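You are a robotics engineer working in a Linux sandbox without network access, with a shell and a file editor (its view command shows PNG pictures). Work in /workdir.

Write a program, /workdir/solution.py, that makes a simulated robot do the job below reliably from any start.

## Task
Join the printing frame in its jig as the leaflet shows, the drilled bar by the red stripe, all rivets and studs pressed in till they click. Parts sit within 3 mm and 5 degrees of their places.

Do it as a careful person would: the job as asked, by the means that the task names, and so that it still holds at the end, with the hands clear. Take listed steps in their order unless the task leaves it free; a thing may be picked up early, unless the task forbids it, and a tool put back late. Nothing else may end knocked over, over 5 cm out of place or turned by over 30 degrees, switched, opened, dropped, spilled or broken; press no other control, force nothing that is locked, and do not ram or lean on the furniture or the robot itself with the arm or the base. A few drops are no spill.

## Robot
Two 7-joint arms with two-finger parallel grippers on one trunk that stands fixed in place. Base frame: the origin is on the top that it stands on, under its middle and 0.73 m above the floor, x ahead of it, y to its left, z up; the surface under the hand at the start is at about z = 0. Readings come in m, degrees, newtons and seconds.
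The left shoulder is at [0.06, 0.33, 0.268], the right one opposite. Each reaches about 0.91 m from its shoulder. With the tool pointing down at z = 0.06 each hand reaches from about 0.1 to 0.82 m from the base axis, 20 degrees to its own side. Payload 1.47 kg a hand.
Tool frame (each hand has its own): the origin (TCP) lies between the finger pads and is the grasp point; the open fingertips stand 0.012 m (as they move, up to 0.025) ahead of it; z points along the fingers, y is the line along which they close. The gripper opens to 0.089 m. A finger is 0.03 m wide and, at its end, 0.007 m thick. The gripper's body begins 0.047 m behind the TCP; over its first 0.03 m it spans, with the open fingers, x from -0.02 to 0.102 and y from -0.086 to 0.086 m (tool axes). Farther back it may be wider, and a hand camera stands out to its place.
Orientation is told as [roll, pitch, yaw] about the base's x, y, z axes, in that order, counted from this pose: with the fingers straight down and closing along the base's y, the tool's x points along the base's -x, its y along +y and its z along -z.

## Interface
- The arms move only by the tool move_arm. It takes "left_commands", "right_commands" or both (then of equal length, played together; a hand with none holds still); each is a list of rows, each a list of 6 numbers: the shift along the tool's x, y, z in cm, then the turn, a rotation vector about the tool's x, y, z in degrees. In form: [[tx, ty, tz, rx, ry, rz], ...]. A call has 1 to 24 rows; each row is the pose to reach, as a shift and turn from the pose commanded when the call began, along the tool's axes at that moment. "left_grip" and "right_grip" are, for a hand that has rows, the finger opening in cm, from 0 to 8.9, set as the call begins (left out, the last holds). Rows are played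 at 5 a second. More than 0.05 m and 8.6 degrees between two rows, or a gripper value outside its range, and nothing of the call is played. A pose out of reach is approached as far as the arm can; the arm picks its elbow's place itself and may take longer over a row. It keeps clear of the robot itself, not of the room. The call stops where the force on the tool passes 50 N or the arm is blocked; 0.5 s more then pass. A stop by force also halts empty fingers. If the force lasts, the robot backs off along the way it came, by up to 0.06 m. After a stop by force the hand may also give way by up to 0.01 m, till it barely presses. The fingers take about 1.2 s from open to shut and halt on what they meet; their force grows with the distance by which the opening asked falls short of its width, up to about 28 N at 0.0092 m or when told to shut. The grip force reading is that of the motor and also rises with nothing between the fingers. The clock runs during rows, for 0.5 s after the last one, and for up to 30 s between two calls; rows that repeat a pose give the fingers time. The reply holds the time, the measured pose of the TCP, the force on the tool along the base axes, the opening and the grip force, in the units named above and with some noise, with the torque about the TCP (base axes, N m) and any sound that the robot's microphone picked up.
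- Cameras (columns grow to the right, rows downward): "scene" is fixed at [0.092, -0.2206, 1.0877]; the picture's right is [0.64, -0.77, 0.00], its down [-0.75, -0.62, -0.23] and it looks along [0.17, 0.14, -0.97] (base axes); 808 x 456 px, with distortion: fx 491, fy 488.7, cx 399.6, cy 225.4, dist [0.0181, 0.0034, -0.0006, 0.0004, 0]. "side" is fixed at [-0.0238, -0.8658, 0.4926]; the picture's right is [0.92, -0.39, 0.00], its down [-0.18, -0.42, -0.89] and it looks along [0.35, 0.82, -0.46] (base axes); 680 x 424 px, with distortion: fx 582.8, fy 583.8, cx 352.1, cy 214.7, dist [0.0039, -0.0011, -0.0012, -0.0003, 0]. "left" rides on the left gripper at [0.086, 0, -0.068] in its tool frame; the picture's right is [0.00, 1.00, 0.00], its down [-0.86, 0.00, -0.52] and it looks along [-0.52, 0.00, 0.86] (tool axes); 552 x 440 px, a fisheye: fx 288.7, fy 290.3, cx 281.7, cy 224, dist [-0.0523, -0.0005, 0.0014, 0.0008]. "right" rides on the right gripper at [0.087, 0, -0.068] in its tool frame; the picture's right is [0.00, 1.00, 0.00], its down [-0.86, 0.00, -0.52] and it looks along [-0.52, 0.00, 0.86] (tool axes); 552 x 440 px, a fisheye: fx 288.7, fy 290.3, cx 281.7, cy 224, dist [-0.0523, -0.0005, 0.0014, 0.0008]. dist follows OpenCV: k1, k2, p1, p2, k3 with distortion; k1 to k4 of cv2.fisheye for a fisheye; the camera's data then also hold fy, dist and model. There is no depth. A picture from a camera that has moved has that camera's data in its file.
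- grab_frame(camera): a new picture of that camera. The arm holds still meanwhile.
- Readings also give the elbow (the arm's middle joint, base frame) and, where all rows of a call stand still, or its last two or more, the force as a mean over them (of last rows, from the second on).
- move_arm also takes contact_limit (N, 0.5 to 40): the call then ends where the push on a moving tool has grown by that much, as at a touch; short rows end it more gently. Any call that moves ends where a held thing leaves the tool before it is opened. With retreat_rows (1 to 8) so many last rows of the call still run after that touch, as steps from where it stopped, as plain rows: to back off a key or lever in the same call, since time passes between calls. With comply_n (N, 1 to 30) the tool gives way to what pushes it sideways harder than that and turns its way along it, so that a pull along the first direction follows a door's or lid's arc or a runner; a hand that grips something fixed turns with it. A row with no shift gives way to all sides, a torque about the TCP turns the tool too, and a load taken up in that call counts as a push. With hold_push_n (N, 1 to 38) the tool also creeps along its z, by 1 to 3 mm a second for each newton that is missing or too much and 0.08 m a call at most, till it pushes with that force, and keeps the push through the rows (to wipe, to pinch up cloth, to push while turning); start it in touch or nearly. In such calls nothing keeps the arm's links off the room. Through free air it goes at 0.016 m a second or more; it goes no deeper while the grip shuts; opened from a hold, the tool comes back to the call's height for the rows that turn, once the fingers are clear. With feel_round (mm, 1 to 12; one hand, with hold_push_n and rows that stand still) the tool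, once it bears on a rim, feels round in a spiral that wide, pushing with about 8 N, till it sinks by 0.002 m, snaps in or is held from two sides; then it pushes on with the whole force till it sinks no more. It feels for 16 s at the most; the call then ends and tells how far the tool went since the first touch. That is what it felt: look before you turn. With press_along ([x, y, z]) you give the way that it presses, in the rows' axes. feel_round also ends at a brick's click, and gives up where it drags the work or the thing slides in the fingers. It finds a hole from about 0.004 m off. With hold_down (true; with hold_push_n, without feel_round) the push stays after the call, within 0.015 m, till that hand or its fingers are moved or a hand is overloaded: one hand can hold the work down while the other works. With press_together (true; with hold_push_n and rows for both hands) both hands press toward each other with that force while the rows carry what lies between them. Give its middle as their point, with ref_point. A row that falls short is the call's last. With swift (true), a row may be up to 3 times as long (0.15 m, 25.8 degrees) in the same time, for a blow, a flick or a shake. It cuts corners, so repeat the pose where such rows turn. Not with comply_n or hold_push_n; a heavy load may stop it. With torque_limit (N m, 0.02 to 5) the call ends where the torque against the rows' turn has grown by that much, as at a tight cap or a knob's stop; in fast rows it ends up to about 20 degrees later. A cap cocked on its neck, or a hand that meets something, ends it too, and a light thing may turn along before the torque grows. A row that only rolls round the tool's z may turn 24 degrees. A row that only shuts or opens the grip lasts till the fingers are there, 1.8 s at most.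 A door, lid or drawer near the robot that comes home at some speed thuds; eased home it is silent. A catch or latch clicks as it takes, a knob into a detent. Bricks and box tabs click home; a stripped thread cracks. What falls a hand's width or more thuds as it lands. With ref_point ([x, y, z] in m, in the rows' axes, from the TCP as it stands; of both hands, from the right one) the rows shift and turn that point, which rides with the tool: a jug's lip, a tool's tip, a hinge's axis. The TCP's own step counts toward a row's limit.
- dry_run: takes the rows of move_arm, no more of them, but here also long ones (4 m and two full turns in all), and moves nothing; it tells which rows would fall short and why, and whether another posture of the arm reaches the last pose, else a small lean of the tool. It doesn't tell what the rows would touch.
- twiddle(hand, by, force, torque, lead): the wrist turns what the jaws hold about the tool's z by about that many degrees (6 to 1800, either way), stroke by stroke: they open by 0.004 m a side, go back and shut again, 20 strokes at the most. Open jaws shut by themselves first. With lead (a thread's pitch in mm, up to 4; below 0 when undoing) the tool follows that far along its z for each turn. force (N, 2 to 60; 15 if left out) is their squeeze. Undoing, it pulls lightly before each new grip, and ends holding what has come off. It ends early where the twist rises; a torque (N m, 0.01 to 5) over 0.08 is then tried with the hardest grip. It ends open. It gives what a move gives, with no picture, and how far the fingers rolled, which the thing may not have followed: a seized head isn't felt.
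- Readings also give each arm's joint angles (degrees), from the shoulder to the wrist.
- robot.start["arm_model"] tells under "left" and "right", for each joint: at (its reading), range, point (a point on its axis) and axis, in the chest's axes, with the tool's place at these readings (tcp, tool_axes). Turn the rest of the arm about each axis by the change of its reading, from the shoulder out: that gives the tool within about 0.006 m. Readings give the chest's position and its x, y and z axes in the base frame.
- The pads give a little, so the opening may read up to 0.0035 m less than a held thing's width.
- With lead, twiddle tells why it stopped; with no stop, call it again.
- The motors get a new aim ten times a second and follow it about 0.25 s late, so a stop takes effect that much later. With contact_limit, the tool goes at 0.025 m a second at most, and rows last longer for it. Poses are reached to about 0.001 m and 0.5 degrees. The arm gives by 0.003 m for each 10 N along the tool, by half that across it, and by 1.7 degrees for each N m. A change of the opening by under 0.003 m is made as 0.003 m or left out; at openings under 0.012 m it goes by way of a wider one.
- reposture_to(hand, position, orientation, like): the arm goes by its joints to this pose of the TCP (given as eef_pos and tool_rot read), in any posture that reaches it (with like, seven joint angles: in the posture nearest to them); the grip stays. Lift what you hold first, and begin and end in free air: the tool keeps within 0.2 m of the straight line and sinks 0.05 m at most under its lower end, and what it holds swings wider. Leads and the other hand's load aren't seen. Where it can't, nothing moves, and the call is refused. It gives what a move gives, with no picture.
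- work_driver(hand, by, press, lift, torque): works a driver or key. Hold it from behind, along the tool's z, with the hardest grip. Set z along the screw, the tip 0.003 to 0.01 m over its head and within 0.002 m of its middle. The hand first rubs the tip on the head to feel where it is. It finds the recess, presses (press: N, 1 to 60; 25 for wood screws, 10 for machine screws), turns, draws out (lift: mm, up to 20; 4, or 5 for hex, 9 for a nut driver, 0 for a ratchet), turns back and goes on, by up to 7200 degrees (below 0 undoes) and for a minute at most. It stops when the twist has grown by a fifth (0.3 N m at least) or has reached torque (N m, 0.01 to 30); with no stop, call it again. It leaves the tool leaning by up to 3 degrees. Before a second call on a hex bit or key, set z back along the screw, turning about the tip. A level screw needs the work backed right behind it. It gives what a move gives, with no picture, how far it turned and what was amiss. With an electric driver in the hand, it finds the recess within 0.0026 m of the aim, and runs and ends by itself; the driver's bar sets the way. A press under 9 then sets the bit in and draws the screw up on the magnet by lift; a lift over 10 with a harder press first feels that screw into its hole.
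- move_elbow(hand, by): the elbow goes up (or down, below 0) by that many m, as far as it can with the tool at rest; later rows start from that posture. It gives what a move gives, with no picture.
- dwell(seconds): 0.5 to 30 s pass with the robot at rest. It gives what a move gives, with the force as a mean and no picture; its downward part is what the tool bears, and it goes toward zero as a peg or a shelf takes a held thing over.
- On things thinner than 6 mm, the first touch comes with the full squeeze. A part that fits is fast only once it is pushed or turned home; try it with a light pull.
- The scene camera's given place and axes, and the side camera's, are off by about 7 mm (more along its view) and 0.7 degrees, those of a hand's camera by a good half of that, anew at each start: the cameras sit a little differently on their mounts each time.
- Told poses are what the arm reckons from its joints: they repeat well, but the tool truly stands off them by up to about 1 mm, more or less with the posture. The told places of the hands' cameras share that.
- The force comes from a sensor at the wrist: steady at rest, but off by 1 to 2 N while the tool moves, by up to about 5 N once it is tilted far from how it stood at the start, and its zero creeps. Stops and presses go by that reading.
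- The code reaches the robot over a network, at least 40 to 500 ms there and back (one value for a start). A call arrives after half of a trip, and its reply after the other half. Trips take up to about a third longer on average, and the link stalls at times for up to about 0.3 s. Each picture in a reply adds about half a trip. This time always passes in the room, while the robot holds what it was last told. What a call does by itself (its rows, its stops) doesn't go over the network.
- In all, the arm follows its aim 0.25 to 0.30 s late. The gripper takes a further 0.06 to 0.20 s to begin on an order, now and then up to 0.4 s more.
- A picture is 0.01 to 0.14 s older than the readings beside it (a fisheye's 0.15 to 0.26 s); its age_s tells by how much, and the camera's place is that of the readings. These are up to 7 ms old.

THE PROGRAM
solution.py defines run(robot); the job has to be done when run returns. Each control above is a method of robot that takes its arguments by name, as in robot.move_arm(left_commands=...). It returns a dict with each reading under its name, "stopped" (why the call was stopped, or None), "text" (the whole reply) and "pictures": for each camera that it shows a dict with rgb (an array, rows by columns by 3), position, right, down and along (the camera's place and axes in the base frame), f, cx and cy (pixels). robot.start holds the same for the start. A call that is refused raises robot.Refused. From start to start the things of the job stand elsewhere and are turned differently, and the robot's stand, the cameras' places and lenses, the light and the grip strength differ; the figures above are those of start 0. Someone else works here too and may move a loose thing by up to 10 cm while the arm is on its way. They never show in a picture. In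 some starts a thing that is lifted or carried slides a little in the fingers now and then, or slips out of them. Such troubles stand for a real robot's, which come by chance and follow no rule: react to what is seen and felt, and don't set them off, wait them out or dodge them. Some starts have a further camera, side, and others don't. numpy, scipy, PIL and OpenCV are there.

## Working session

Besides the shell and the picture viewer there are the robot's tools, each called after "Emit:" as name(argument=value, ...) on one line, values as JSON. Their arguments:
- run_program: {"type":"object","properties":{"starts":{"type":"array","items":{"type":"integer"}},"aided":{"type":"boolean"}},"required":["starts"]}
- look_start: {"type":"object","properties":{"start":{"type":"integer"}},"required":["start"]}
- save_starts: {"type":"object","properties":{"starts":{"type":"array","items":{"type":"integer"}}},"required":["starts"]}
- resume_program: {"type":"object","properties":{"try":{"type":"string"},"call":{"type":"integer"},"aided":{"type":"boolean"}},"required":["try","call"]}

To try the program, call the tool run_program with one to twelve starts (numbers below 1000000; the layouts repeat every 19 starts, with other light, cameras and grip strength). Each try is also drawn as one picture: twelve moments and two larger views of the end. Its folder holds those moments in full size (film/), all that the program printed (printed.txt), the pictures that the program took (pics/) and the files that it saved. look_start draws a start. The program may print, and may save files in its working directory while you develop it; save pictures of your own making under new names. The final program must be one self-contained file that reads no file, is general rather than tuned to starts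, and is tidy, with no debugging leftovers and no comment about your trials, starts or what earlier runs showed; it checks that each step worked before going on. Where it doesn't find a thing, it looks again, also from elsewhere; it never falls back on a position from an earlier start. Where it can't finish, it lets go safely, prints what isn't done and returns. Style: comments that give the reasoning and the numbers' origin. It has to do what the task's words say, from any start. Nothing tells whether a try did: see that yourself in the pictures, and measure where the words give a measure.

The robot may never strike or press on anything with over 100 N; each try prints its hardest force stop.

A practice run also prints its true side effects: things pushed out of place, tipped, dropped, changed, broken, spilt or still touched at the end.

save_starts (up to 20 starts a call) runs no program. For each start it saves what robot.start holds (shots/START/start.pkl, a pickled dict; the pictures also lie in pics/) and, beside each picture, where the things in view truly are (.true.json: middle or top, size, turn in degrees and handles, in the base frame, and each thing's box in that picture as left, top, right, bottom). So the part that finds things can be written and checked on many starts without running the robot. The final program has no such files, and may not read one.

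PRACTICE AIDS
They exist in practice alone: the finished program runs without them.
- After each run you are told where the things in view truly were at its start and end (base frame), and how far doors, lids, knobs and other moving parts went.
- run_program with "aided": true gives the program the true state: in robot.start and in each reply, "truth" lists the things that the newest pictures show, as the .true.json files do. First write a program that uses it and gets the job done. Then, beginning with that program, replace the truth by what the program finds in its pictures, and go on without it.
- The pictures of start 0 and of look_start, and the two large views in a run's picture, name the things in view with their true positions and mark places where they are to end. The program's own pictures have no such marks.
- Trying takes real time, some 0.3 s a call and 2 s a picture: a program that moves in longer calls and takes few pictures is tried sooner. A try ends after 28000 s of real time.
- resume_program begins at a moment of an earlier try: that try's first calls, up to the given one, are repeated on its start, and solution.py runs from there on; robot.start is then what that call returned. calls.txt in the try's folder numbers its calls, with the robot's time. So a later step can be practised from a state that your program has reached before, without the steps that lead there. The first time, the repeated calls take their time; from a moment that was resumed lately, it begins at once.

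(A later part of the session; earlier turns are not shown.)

```bash
cd /workdir; sed -n 420,604p src/g_job.py; cat src/z_run.py src/f_scene.py
```

```text
        for cost, floor, T in rests:
            hand_low, part_low = (apply(T, points)[:, 2].min() for points in (hand, part))
            T = shifted(T, (floor - min(hand_low - 1.2 * MM, part_low)) * Z)
            if room_around(apply(T, part) + 8 * MM * Z, 0, things) > 6 * MM:
                fall = max(part_low - hand_low + 1.2 * MM, 0)
                options.append((cost + fall / (4 * MM), (T, fall), lambda T=T: arm.plan_reach(T, opening, things, 0.06)))
        best = cheapest(options)
        if not best:
            raise Trouble("there is no room to lay down the %s" % load.kind)
        (T, fall), postures = best
        note('lay down', tw(T @ load.T)[:3], np.round(-(T @ load.T)[:3, 2], 2), 'fall %.1f' % (fall / MM), 'tool', np.round(T[:3, 2], 2))
        arm.travel(postures[0])
        arm.ease(shifted(T, 0.02 * Z))
        spare = (2.5 + TIMBER * (load.kind in BARS)) * MM  # the timber board may not reach that far
        arm.feel(shifted(T, -spare * Z) if fall == 0 else T, 1 * MM)
        note('at', (arm.T[2, 3] - T[2, 3]) / MM)
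        lying = arm.let_go(opening)
        if load.kind in BARS:
            self.leads.append(lying.position)
        else:
            scene.loose.insert(0, lying)
        arm.feel(arm.aim @ pose(-0.02 * Z), 2 * MM, 10)
        arm.move(shifted(arm.aim, 0.05 * Z))

    # -- putting parts in

    def make_ready(self, name):
        """Brings the long bars to where the next part needs them."""
        scene, kind = self.scene, STEPS[name][0]
        if kind == "short bar":
            for other in LONG_BARS:
                ends = apply(inv(scene.jig.T) @ scene.built[other].T, [0.117 * X, -0.117 * X])
                inward = abs(STEPS[other][1][1, 3]) - np.abs(ends[:, 1]).min()
                if inward > (0.7 * MM if self.attempts[name] == 1 else 0):
                    self.shove(other, inward + 1.3 * MM)
        # With the plain bar slid toward the drilled one, the frame's 3.2 mm of play is gone, and
        # the laps' holes are in line.
        if kind in PINS and not self.closed_up:
            self.shove("plain long bar", -3.2 * MM)
            self.closed_up = True

    def shove(self, name, outward):
        """Slides a long bar outward or inward with one of the open fingers, till it bears on something."""
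        scene, bar = self.scene, self.scene.built[name]
        for arm in self.arms:
            self.use(arm)
            best = cheapest((cost, grip.T, lambda T=grip.T: arm.plan_reach(T, 0.04, scene.things(), 0.07))
                            for cost, grip in bar_grips(bar))
            if best:
                break
        else:
            raise Trouble("there is no way to slide the %s" % name)
        T, postures = best
        arm.set_opening(0.04)
        arm.travel(postures[0])
        T = self.sight_jig(arm.look()) @ inv(scene.jig.T) @ T
        way = scene.jig.T[:3, 1] * np.sign(outward * STEPS[name][1][1, 3])
        if arm.feel(T, 3 * MM, 4):
            raise Trouble("the fingers met something beside the %s" % name)
        # The finger starts 7 mm from the bar; 2 mm more make sure of the touch.
        arm.feel(shifted(T, (9 * MM + abs(outward)) * way), 0.6 * MM)
        note('shoved', (arm.T[:3, 3] - T[:3, 3]) @ way / MM)
        arm.move(shifted(arm.aim, -6 * MM * way))
        arm.move(shifted(arm.aim, 0.07 * Z))
        scene.built[name] = bar.at(shifted(bar.T, (abs(outward) - 1 * MM) * way))
        view = arm.look()
        self.sight_built([view], self.sight_jig(view), name)

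    def set_bar(self, arm, name, way, postures):
        scene, short = self.scene, arm.load.kind == "short bar"
        local = STEPS[name][1] @ way
        arm.travel(postures[0])
        arm.ease(shifted(self.sight_jig(self.sight_load(arm)) @ local @ inv(arm.load.T), 0.032 * Z))
        jig = self.sight_jig(self.sight_load(arm))
        T = jig @ local @ inv(arm.load.T)
        if hand_room(T, hand_shape(0.038), scene.things()) < 0 or T[2, 2] > -0.8:
            raise Trouble("the %s has slid too far in the fingers" % name)
        outward = jig[:3, :3] @ unit(local[:3, 3] * [1, 1, 0])
        self.lower_bar(arm, T, outward)
        # Long bars are slid out against their stops, which leaves the short ones 1.9 mm of play.
        # A short bar is slid to the middle, and takes a long one along that is too far its way.
        slide = (0.2 if short else 2.3) * MM
        arm.feel(shifted(T, slide * outward + 0.5 * MM * Z), 0.5 * MM, 8)
        note('slid', tw(inv(jig @ local) @ arm.T @ arm.load.T))
        place = shifted(scene.jig.T @ local, min(slide, 1.3 * MM) * outward)
        scene.built[name] = arm.let_go(0.038).at(place)
        arm.ease(shifted(T, 0.025 * Z))
        arm.move(shifted(T, 0.07 * Z))
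        view = arm.look()
        if not self.sight_built([view], self.sight_jig(view), name) or apart(scene.built[name].T, place)[0] > 4 * MM:
            raise Trouble("the %s doesn't seem to lie in its place" % name)

    def lower_bar(self, arm, T, outward):
        """Lowers the held bar to the tool pose T, and feels for the gap if it lands on something.

        A long bar has room on its inner side. A short one has the long ones' shoulders there, and
        lands on them 12 mm too high, or 24 mm if it is off lengthwise too. Between those heights
        it can only be on the lead-in of the stops.
        """
        short = arm.load.kind == "short bar"
        out, height = (1 if short else -1.5) * MM, 0.027
        for aside in (0, 0, 1.4, -1.4, 2.8, -2.8):
            U = shifted(T, out * outward + aside * MM * np.cross(Z, outward))
            arm.ease(shifted(U, height * Z))
            arm.feel(shifted(U, -4.5 * MM * Z), limit=8)
            height = arm.T[2, 3] - T[2, 3]
            note('down', 'out %.1f aside %.1f' % (out / MM, aside), np.round((arm.T[:3, 3] - T[:3, 3]) @ np.array([outward, np.cross(Z, outward), Z]).T / MM, 1))
            if height < 5 * MM:
                return
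            arm.ease(shifted(U, (height + 2 * MM) * Z - 1 * MM * outward))
            if short and height < 13 * MM:
                arm.feel(shifted(arm.aim, 3.5 * MM * outward), 0.3 * MM)
                out = (arm.aim - T)[:3, 3] @ outward + 0.4 * MM  # that much more squares it to both stops
            elif short:
                out += 1 * MM if height > 19 * MM else -0.7 * MM
            height += 2 * MM
        raise Trouble("the %s doesn't go down into its place" % arm.load.kind)

    def set_pin(self, arm, name, way, postures):
        scene, (width, length) = self.scene, pin_size(arm.load)
        depth = length - way[2, 3]
        arm.travel(postures[0])
        arm.ease(shifted(scene.place(name) @ way @ inv(arm.load.T), (depth + 12 * MM) * Z))
        hole = self.sight_hole(self.sight_load(arm), name)
        T = hole @ way @ inv(arm.load.T)
        # The tapered tip finds the hole from 2 mm off. The camera can hardly tell how the pin leans
        # between the pads, so further tries go mostly along them.
        sideways = T[:3, 1] * MM
        along = np.cross(Z, sideways)
        for x, y in ((0, 0), (-2, 0), (2, 0), (0, 2), (0, -2), (-4, 0), (4, 0), (-6.5, 0), (6.5, 0)):
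            U = shifted(T, x * along + y * sideways)
            arm.ease(shifted(U, (depth + 4 * MM) * Z))
            arm.feel(U, 0.8 * MM, 7)
            sunk = depth - (arm.T[2, 3] - U[2, 3])
            note('tip', (x, y), 'sunk %.1f of %.1f' % (sunk / MM, depth / MM))
            if sunk > min(6 * MM, depth - 1 * MM):
                break
            arm.ease(shifted(U, (depth + 4 * MM) * Z))
        else:
            self.closed_up = False
            raise Trouble("the %s doesn't find its hole" % name)
        scene.built[name] = arm.let_go(width + 10 * MM).at(scene.place(name))
        arm.ease(shifted(U, 0.02 * Z))
        arm.move(shifted(U, 0.05 * Z))
        view = arm.look()
        if not self.sight_built([view], self.sight_jig(view), name):
            raise Trouble("the %s doesn't seem to stand in its hole" % name)

    def press_pin(self, name):
        """Presses a pin home with the tips of the shut fingers."""
        scene, pin = self.scene, self.scene.built[name]
        height = (pin.solids[0].corners[:, 2].max() + fingertip(0)) * Z
        for arm in (self.busiest(), self.busiest().other):
            self.use(arm)
            poses = [looking_down(scene.place(name)[:3, 3] + height, yaw) for yaw in range(0, 360, 30)]
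            best = cheapest((0, T, lambda T=T: arm.plan_reach(T, 0, scene.things(but=pin), 0.06)) for T in poses)
            if best:
                break
        else:
            raise Trouble("there is no way to press the %s" % name)
        T, postures = best
        arm.set_opening(0)
        arm.travel(postures[0])
        T = pose(self.sight_hole(arm.look(), name)[:3, 3] + height, T[:3, :3])
        arm.ease(shifted(T, 0.022 * Z))
        if not arm.feel(shifted(T, -3 * MM * Z)):
            del scene.built[name]
            raise Trouble("the %s isn't in its hole" % name, T[:3, 3])
        note('touch', np.round((arm.T[:3, 3] - T[:3, 3]) / MM, 1))
        # A pin stands 1.6 mm proud till it clicks in, which takes up to about 35 N.
        for force in (20, 38, 38):
            if arm.T[2, 3] > T[2, 3] + 4.5 * MM:
                # Its tip stands on the rim of the lower bar's hole, and is stirred in.
                middle = (T[:3, 3] - arm.aim[:3, 3]) * [1, 1, 0]
                arm.push(4, [middle + 3 * MM * np.sin(k * np.pi / 23) * rot(Z, 45 * k) @ X for k in range(24)])
                note('stirred', np.round((arm.T[:3, 3] - T[:3, 3]) / MM, 1), arm.force)
            arm.push(force, np.zeros((9, 3)))
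            clicked, proud = re.search(r"heard:.*(snap|click)", arm.reply["text"]), arm.T[2, 3] - T[2, 3]
            note('pressed', force, bool(clicked), np.round((arm.T[:3, 3] - T[:3, 3]) / MM, 1), arm.force)
            if clicked:
                break
        arm.move(shifted(arm.aim, 0.07 * Z))
        if not clicked and proud > 0.7 * MM:
            raise Trouble("the %s doesn't click in" % name)
        scene.built[name] = pin.at(scene.place(name))


def run(robot):
    job = Job(robot)
    try:
        job.work()
    finally:
        job.finish()
        print("Not done: " + ", ".join(job.undone()) if job.undone() else "The frame is joined.")


# ---------------------------------------------------------------------------
# What is where
# ---------------------------------------------------------------------------

def seat(x, y, z, yaw=0):
    return upright(x * MM, y * MM, z * MM, yaw)


# The leaflet's steps in their order: the kind of part, and its place in the jig's frame.
STEPS = {
    "drilled long bar": ("drilled bar", seat(0, 92, 24)),
    "plain long bar": ("plain bar", seat(0, -92, 24)),
    "first short bar": ("short bar", seat(117, 0, 24, 90)),
    "second short bar": ("short bar", seat(-117, 0, 24, 90)),
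    "first rivet": ("rivet", seat(117, 92, 36)),
    "second rivet": ("rivet", seat(-117, -92, 36)),
    "third rivet": ("rivet", seat(-117, 92, 36)),
    "fourth rivet": ("rivet", seat(117, -92, 36)),
    "first stud": ("stud", seat(50, 92, 36)),
    "second stud": ("stud", seat(-50, 92, 36))}
LONG_BARS = list(STEPS)[:2]

# The bars are laid out on the left and the pins on the right; what isn't there is sought all over.
LAID_OUT = {"bars": (0.32, 0.28), "pins": (0.33, -0.34)}
ELSEWHERE = list(itertools.product((0.24, 0.44), (-0.45, -0.15, 0.13, 0.4)))

# Till the leaflet has been seen, the arms keep out of all the room that it could take up.
BACK_OF_TABLE = Thing("leaflet", [Solid([(x, y, z) for x, z in ((450, 0), (590, 270), (740, 270), (740, 0))
                                         for y in (-380, 300)], "paper")], np.eye(4))


class Scene:
    """The things that have been found, in the base frame."""

    def __init__(self):
        self.jig = self.board = None
        self.leaflet = BACK_OF_TABLE
        self.loose = []  # parts that lie about
        self.built = {}  # parts in the jig, by their step

    def things(self, but=None):
        everything = [self.jig, self.board, self.leaflet, *self.built.values(), *self.loose]
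        return [thing for thing in everything if thing is not None and thing is not but]

    def place(self, name):
        return self.jig.T @ STEPS[name][1]

    def pierced(self, name):
        """The steps of the bars that the pin of this step goes through."""
        shank = self.place(name)[:3, 3] - np.outer([6 * MM, 18 * MM], Z)
        return [other for other, bar in self.built.items() if bar.kind in BARS and min(bar.gap(shank)) < 0]

    def move_jig(self, jig):
        self.built = {name: part.at(jig.T @ inv(self.jig.T) @ part.T) for name, part in self.built.items()}
        self.jig = jig

    def missing(self, kind):
        """How many parts of this kind are still needed and haven't been found."""
        needed = sum(STEPS[name][0] == kind for name in STEPS if name not in self.built)
        return needed - sum(part.kind == kind for part in self.loose)

    def forget(self, kinds, spot, radius):
        """Strikes the loose parts of these kinds round a spot off the list, and returns them."""
        gone = [part for part in self.loose if part.kind in kinds and np.abs(part.position - spot)[:2].max() < radius]
        self.loose = [part for part in self.loose if part not in gone]
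        return gone
```

```bash
cd /workdir; cat src/e_room.py
```

```text
# ---------------------------------------------------------------------------
# The room, and moving in it
# ---------------------------------------------------------------------------

class Trouble(Exception):
    """A step that didn't work out, and the places where a part may have got lost over it."""

    def __init__(self, what, *places):
        super().__init__(what)
        self.places = list(places)


class Refusal(Trouble):
    """A call that the robot wouldn't carry out."""


@contextlib.contextmanager
def losing(place):
    """Trouble in here means that a part is lost somewhere near this place."""
    try:
        yield
    except Trouble as trouble:
        trouble.places.append(place)
        raise


# The table stands in a corner. With the robot's stand at its nearest, the walls are 0.55 m to
# the left and 0.75 m ahead. A camera's pole leans back from between the arms, whose own
# columns are 0.1 m thick on feet of 0.13 m.
FIXTURES = Thing("fixtures", [
    box((-900, 900), (540, 900), (-100, 1200), "room"),
    box((740, 900), (-900, 900), (-100, 1200), "room"),
    box((-120, 90), (-50, 50), (0, 120), "room"),
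    box((-700, 50), (-40, 40), (0, 1200), "room"),
    *(turned([(0, 68), (215, 50)], "room", (60, y)) for y in (-330, 330))], np.eye(4))

# Long moves stay above whatever lies on the table, seen or not.
CLUTTER = Thing("clutter", [box((130, 740), (-700, 540), (0, 45), "room")], np.eye(4))

WRIST_BALLS = LINK_BALLS[:, 0] >= 4
OUTER_BALLS = LINK_BALLS[:, 0] >= 2
UPPER_BALLS = LINK_BALLS[:, 0] <= 2
LINK_MARGIN = 8 * MM


def skin(solids, spacing):
    """Points along the edges of solids."""
    points = []
    for solid in solids:
        if not solid.marking:
            points.append(solid.corners)
            for a, b in solid.corners[solid.edges[:, :2]]:
                count = int(np.linalg.norm(b - a) / spacing)
                points.append(a + np.linspace(0, 1, count + 2)[1:-1, None] * (b - a))
    return np.vstack(points)


class Hand:
    """The room that a gripper takes up at some opening, with what it holds, in the tool's frame."""

    def __init__(self, opening, load=None):
        shape = gripper_shape(opening)
        self.thing = Thing("gripper", shape, np.eye(4))
        fingers, body = skin(shape[1:3] + shape[4:6], 6 * MM), skin(shape[:1] + shape[3::3] + shape[7:], 25 * MM)
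        held = np.zeros((0, 3)) if load is None else apply(load.T, skin(load.solids, 20 * MM))
        self.fingers, self.points = fingers, np.vstack([fingers, body, held])
        # The body is known less well than the fingers, and is given 4 mm more.
        self.pads = np.r_[np.zeros(len(fingers)), np.full(len(body), 4 * MM), np.zeros(len(held))]


def hand_shape(opening, empty_hand=functools.cache(Hand)):
    return empty_hand(round(float(opening), 4))


def room_around(points, pads, things, far=0.06):
    """Free room round each stack of points (..., n, 3), as far as `far`."""
    flat, pad = points.reshape(-1, 3), np.broadcast_to(pads, points.shape[:-1]).ravel()
    gap = np.full(len(flat), far)
    for thing in things:
        corners = thing.corners()
        beyond = np.maximum(corners.min(0) - flat, flat - corners.max(0)).max(1)
        near = beyond - pad < far
        if near.any():
            gap[near] = np.minimum(gap[near], np.maximum(thing.gap(flat[near]), beyond[near]) - pad[near])
    return gap.reshape(points.shape[:-1]).min(-1)


def room_between(points, pads, balls, radii, far=0.06):
    """Free room between each stack of points (m, n, 3) and each stack of balls (m or 1, k, 3)."""
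    squared = ((points ** 2).sum(2)[:, :, None] + (balls ** 2).sum(2)[:, None]
               - 2 * points @ np.swapaxes(balls, 1, 2))
    return np.minimum((np.sqrt(np.maximum(squared, 0)) - radii - np.reshape(pads, (-1, 1))).min((1, 2)), far)


def hand_room(T, hand, things):
    """Free room round a hand at the tool pose T: to the table and the things."""
    points = apply(T, hand.points)
    room = min((points[:, 2] - hand.pads).min(), room_around(points, hand.pads, [FIXTURES, *things]))
    # Small things could stand between those points, so they are also tried against the solids.
    for thing in things:
        if thing.kind in PINS and np.linalg.norm(thing.position - T[:3, 3]) < 0.25:
            room = min(room, hand.thing.at(T).gap(thing.corners()).min())
    return room


def cheapest(options):
    """The best of some options (cost, label, planner), as (label, plan), or None.

    A planner gives None or (further cost, plan). It is slow, so it is asked only while its option
    could still win.
    """
    best, least = None, np.inf
    for cost, label, planner in sorted(options, key=lambda option: option[0]):
        if cost + 0.3 > least:
            break
        plan = planner()
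        if plan and cost + plan[0] < least:
            best, least = (label, plan[1]), cost + plan[0]
    return best


class Arm:
    """One arm: its readings, its camera, and moves that are checked against the known things."""

    def __init__(self, robot, name, scene):
        self.robot, self.name, self.scene = robot, name, scene
        self.linkage = Linkage(robot.start, name)
        self.side = 1 if name == "left" else -1
        self.other = None
        self.load = None  # the held thing, at its pose in the tool's frame
        self.tries = 0  # at putting it in
        self.read(robot.start)
        self.aim = self.T  # the commanded pose, from which rows are counted
        self.camera = Camera(robot.start["pictures"][name], self.T)

    def read(self, reply):
        name = self.name
        axes = Rotation.from_euler("xyz", reply[name + "_tool_rot"], degrees=True).as_matrix() @ DOWN
        self.T = pose(reply[name + "_eef_pos"], axes)
        self.q = np.array(reply[name + "_joint angles"], float)
        self.opening = max(0.0, reply[name + "_width"])
        self.squeeze = reply[name + "_finger_force"]
        self.force = np.array(reply[name + "_ft_force"], float)
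        self.reply = reply

    def call(self, control, **arguments):
        try:
            reply = getattr(self.robot, control)(**arguments)
        except self.robot.Refused as reason:
            raise Refusal("a move of the %s arm is refused: %s" % (self.name, reason))
        self.read(reply)
        self.other.read(reply)
        if self.load and self.opening < 4 * MM:
            load, self.load, self.aim = self.load, None, self.T
            raise Trouble("the %s has slipped out of the fingers" % load.kind, apply(self.T, load.position))
        return reply

    def look(self):
        self.call("dwell", seconds=0.5)  # a picture is up to 0.26 s old, and the arm swings out first
        picture = self.robot.grab_frame(camera=self.name)["pictures"][self.name]
        view = View(self.camera, picture, self.T, self.opening)
        view.held = [self.load.at(view.tool @ self.load.T)] if self.load else []
        return view

    def hand(self):
        return Hand(self.opening, self.load)

    # -- planning

    def link_room(self, postures, hand, things):
        """Free room round the links, and between the hand and both arms, for each posture."""
        balls, radii = self.linkage.balls(postures), LINK_BALLS[:, 4]
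        tools = self.linkage.tools(postures)
        points = hand.points[::4] @ np.swapaxes(tools[:, :3, :3], 1, 2) + tools[:, None, :3, 3]
        pads, padded = hand.pads[::4], radii + LINK_MARGIN
        other_balls = self.other.linkage.balls(self.other.q)
        other_hand = apply(self.other.T, hand_shape(self.other.opening).points[::4])[None]
        return np.min([
            (balls[..., 2] - padded).min(1),
            room_around(balls[:, OUTER_BALLS][:, 2:], padded[OUTER_BALLS][2:], [FIXTURES, *things]),
            room_between(balls[:, WRIST_BALLS], radii[WRIST_BALLS], balls[:, UPPER_BALLS], radii[UPPER_BALLS]),
            room_between(points, pads, balls[:, ~WRIST_BALLS], radii[~WRIST_BALLS]),
            room_between(balls, padded, other_balls, padded),
            room_between(points, pads, other_balls, padded),
            room_between(other_hand, 0, balls, padded)], axis=0)

    def path_room(self, postures, hand, things):
        """Free room round the whole arm at each posture of a path."""
        tools = self.linkage.tools(postures)
        points = hand.points[::2] @ np.swapaxes(tools[:, :3, :3], 1, 2) + tools[:, None, :3, 3]
        other_hand = hand_shape(self.other.opening).thing.at(self.other.T)
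        return np.min([(points[..., 2] - hand.pads[::2]).min(1),
                       room_around(points, hand.pads[::2], [FIXTURES, other_hand, *things]),
                       self.link_room(postures, hand, things)], axis=0)

    def strain(self, postures):
        """How awkward postures are. Plain ones, far from the limits, are the most predictable."""
        q = np.atleast_2d(postures)
        twisted = (q[:, 0] / 120) ** 2 + (q[:, 2] / 70) ** 2 + (q[:, 4] / 120) ** 2
        return twisted + 1.5 * (q[:, 5] < 0) + (np.maximum(25 - self.linkage.slack(q), 0) / 15) ** 2

    def choose(self, poses, hand, things, start=None):
        """Cost and postures for tool poses that are to follow one another by straight moves, or None.

        The last pose is the tight one: the posture is chosen there, and followed backward.
        """
        candidates = self.linkage.postures(poses[-1])
        candidates = candidates[self.linkage.slack(candidates) > 3]
        if not len(candidates):
            return None
        # A roll of the wrist is a harmless move and counts little.
        way = np.abs(candidates - (self.q if start is None else start)) * [1, 1, 1, 1, 1, 1, 0.25]
        cost = self.strain(candidates) + way.max(1) / 120
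        order = np.argsort(cost)[:120:2]
        candidates, cost = candidates[order], cost[order]
        room = self.link_room(candidates, hand, things)
        cost = cost + 2 * (np.maximum(0.03 - room, 0) / 0.03) ** 2
        for k in [k for k in np.argsort(cost) if room[k] > 0][:8:2]:
            chain = [candidates[k]]
            for T in poses[-2::-1]:
                q = self.linkage.follow(chain[0], T)
                if q is None or self.linkage.slack(q) < 3 or self.link_room(q, hand, things)[0] < 0:
                    break
                chain.insert(0, q)
            else:
                return cost[k], chain
        return None

    def plan_reach(self, T, opening, things, lift, start=None):
        """Cost and postures for coming down by `lift` to a tool pose at this opening, or None."""
        hand = hand_shape(opening)
        if hand_room(T, hand, things) < 0.8 * MM:
            return None
        # Little room under the fingertips is normal; little room beside them is a risk.
        room = min(hand_room(shifted(T, height * Z), hand, things) for height in (5 * MM, 15 * MM, 30 * MM))
        choice = room > 0.8 * MM and self.choose([shifted(T, lift * Z), T], hand, things, start)
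        return (choice[0] + 3 * max(1 - room / (5 * MM), 0) ** 2, choice[1]) if choice else None

    def route(self, goal, things):
        """Postures to pass on the way to the goal, so that moves by the joints touch nothing."""
        hand = self.hand()
        ends = self.path_room(np.array([self.q, goal]), hand, things)

        def open_way(a, b):
            share = np.linspace(0, 1, int(np.abs(b - a).max() / 4) + 3)
            path = a + share[:, None] * (b - a)
            # 20 mm of room are asked for, less only near an end that has less itself.
            need = np.min([np.full(len(path), 0.02)]
                          + [room - 2 * MM + 0.0005 * np.abs(path - end).max(1)
                             for room, end in zip(ends, (self.q, goal))], axis=0)
            return (self.path_room(path, hand, things) >= need).all()

        def raised(q, by):
            return self.linkage.follow(q, shifted(self.linkage.tools(q)[0], by * Z))

        if open_way(self.q, goal):
            return [goal]
        for height in (0.05, 0.1, 0.17):
            way = [self.q, raised(self.q, height), raised(goal, height), goal]
            if all(q is not None and self.linkage.slack(q) > 2 for q in way[1:3]):
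                if all(open_way(a, b) for a, b in zip(way, way[1:])):
                    return way[1:]
        # Failing that, two trees of postures grow from both ends till they meet.
        random = np.random.default_rng(0)
        trees = [[[self.q]], [[goal]]]
        for attempt in range(400):
            aim = self.q + random.random() * (goal - self.q) + random.normal(0, 10 + attempt / 8, 7)
            if self.linkage.slack(aim) < 5 or self.path_room(aim[None], hand, things)[0] < 0.03:
                continue
            reached = []
            for tree in trees:
                branch = min(tree, key=lambda way: np.abs(way[-1] - aim).sum())
                if open_way(branch[-1], aim):
                    tree.append(branch + [aim])
                    reached.append(tree[-1])
            if len(reached) == 2:
                return reached[0][1:] + reached[1][-2::-1]
        raise Trouble("the %s arm finds no free way" % self.name)

    # -- moving

    def swing(self, goal, splits=5):
        """One move by the joints. The robot refuses wide arcs, so those are cut in two."""
        T = self.linkage.tools(goal)[0]
        try:
            reply = self.call("reposture_to", hand=self.name, position=T[:3, 3].tolist(), like=goal.tolist(),
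                              orientation=Rotation.from_matrix(T[:3, :3] @ DOWN).as_euler("xyz", True).tolist())
        except Refusal:
            if not splits:
                raise
            self.swing((self.q + goal) / 2, splits - 1)
            return self.swing(goal, splits - 1)
        self.aim = self.T if reply["stopped"] else T
        if reply["stopped"]:
            raise Trouble("the %s arm was stopped: %s" % (self.name, reply["stopped"]))

    def travel(self, goal):
        if np.abs(goal - self.q).max() > 0.5:
            for q in self.route(goal, [CLUTTER, *self.scene.things()]):
                self.swing(q)

    def parked(self):
        return self.side * self.T[1, 3] > 0.42 and self.T[2, 3] > 0.24

    def park(self):
        """Takes the hand up and out to its own side, out of the other's way."""
        hand, things = self.hand(), self.scene.things()
        poses = [looking_down((0.33, 0.44 * self.side, 0.26), yaw * self.side) for yaw in (60, 120, 180)]
        best = cheapest((0, T, lambda T=T: self.choose([T], hand, things)) for T in poses)
        if best:
            self.travel(best[1][0])

    def play(self, poses, opening=None, **options):
        """One call of move_arm through these tool poses. Returns why it stopped, if it did."""
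        steps = inv(self.aim) @ np.array(poses)
        rows = np.hstack([100 * steps[:, :3, 3], Rotation.from_matrix(steps[:, :3, :3]).as_rotvec(degrees=True)])
        if opening is not None:
            options[self.name + "_grip"] = 100 * opening
        return self.call("move_arm", **{self.name + "_commands": rows.tolist()}, **options)["stopped"]

    def line(self, T, stride=0.025, **options):
        """A straight move of the tool in rows `stride` long. Returns why it stopped, if it did."""
        start = self.aim
        distance, turn = apart(start, T)
        count = int(np.ceil(max(np.clip(distance / stride, 1, 24), distance / 0.045, turn / 6)))
        stopped = self.play([between(start, T, k / count) for k in range(1, count + 1)], **options)
        if stopped and distance > 0:  # the commanded pose stays on the line, as far as the tool got
            T = between(start, T, (self.T[:3, 3] - start[:3, 3]) @ (T[:3, 3] - start[:3, 3]) / distance ** 2)
        self.aim = T if apart(self.T, T)[0] < 4 * MM else self.T
        return stopped

    def push(self, force, shifts):
        """Pushes along the fingers with a force, while the tool goes through these shifts."""
        self.play([shifted(self.aim, by) for by in shifts], hold_push_n=force)
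        self.aim = self.T

    def set_opening(self, opening):
        self.line(self.aim, opening=opening)

    def feel(self, T, stride=1.2 * MM, limit=3):
        """A slow straight move that ends at a light touch. Returns whether there was one."""
        return bool(self.line(T, stride, contact_limit=limit))

    def move(self, T):
        """A straight move through free air."""
        stopped = self.line(T)
        if stopped:
            raise Trouble("the %s arm was stopped: %s" % (self.name, stopped))

    def ease(self, T, limit=8):
        """A straight move close to things, which should touch none of them."""
        if self.feel(T, 5 * MM, limit):
            raise Trouble("the %s hand met something" % self.name)

    def let_go(self, opening):
        """Opens the fingers, and returns what they held."""
        part, self.load = self.load.at(self.T @ self.load.T), None
        self.set_opening(opening)
        return part

    def back_off(self):
        """Takes the hand straight up if it is down among the things."""
        low = apply(self.T, self.hand().points)[:, 2].min()
        if low < 0.06:
            self.feel(shifted(self.aim, (0.08 - low) * Z), 4 * MM, 30)

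    # -- looking

    def facing(self, target, yaw, pitch, distance):
        """The tool pose that puts a point 8 degrees above the picture's middle, clear of the fingers."""
        R = looking_down(target, yaw, pitch)[:3, :3]
        ray = R @ self.camera.mount[:3, :3] @ rot(X, 8) @ Z
        return pose(target - distance * ray - R @ self.camera.mount[:3, 3], R)

    def inspect(self, target, distance, pitches, turn=0):
        """Pictures of a point, one for each pitch of the tool, from sides as far apart as is handy."""
        views, taken, hand, things = [], [], self.hand(), self.scene.things()
        large = [thing for thing in things if thing.gap(target) > 2 * MM]
        for pitch in pitches:
            options = []
            for yaw, farther in itertools.product(np.arange(turn, turn + 360, 30), (1, 1.3)):
                T = self.facing(target, yaw, pitch, distance * farther)
                if hand_room(T, hand, [CLUTTER, *things]) < 0.015:
                    continue
                sight = target + np.linspace(0, 0.7, 40)[:, None] * ((T @ self.camera.mount)[:3, 3] - target)
                alike = sum(np.exp(-(((yaw - other + 180) % 360 - 180) / 55) ** 2) for other in taken)
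                options.append((4 * alike + 3 * (farther - 1) + 3 * (room_around(sight, 0, large) < 0), yaw, T))
            best = cheapest((cost, (yaw, T), lambda T=T: self.choose([T], hand, things)) for cost, yaw, T in options)
            if best:
                (yaw, _), chain = best
                self.travel(chain[0])
                taken.append(yaw)
                views.append(self.look())
        if not views:
            raise Trouble("the %s arm can't look at %s" % (self.name, np.round(target, 2)))
        return views
```

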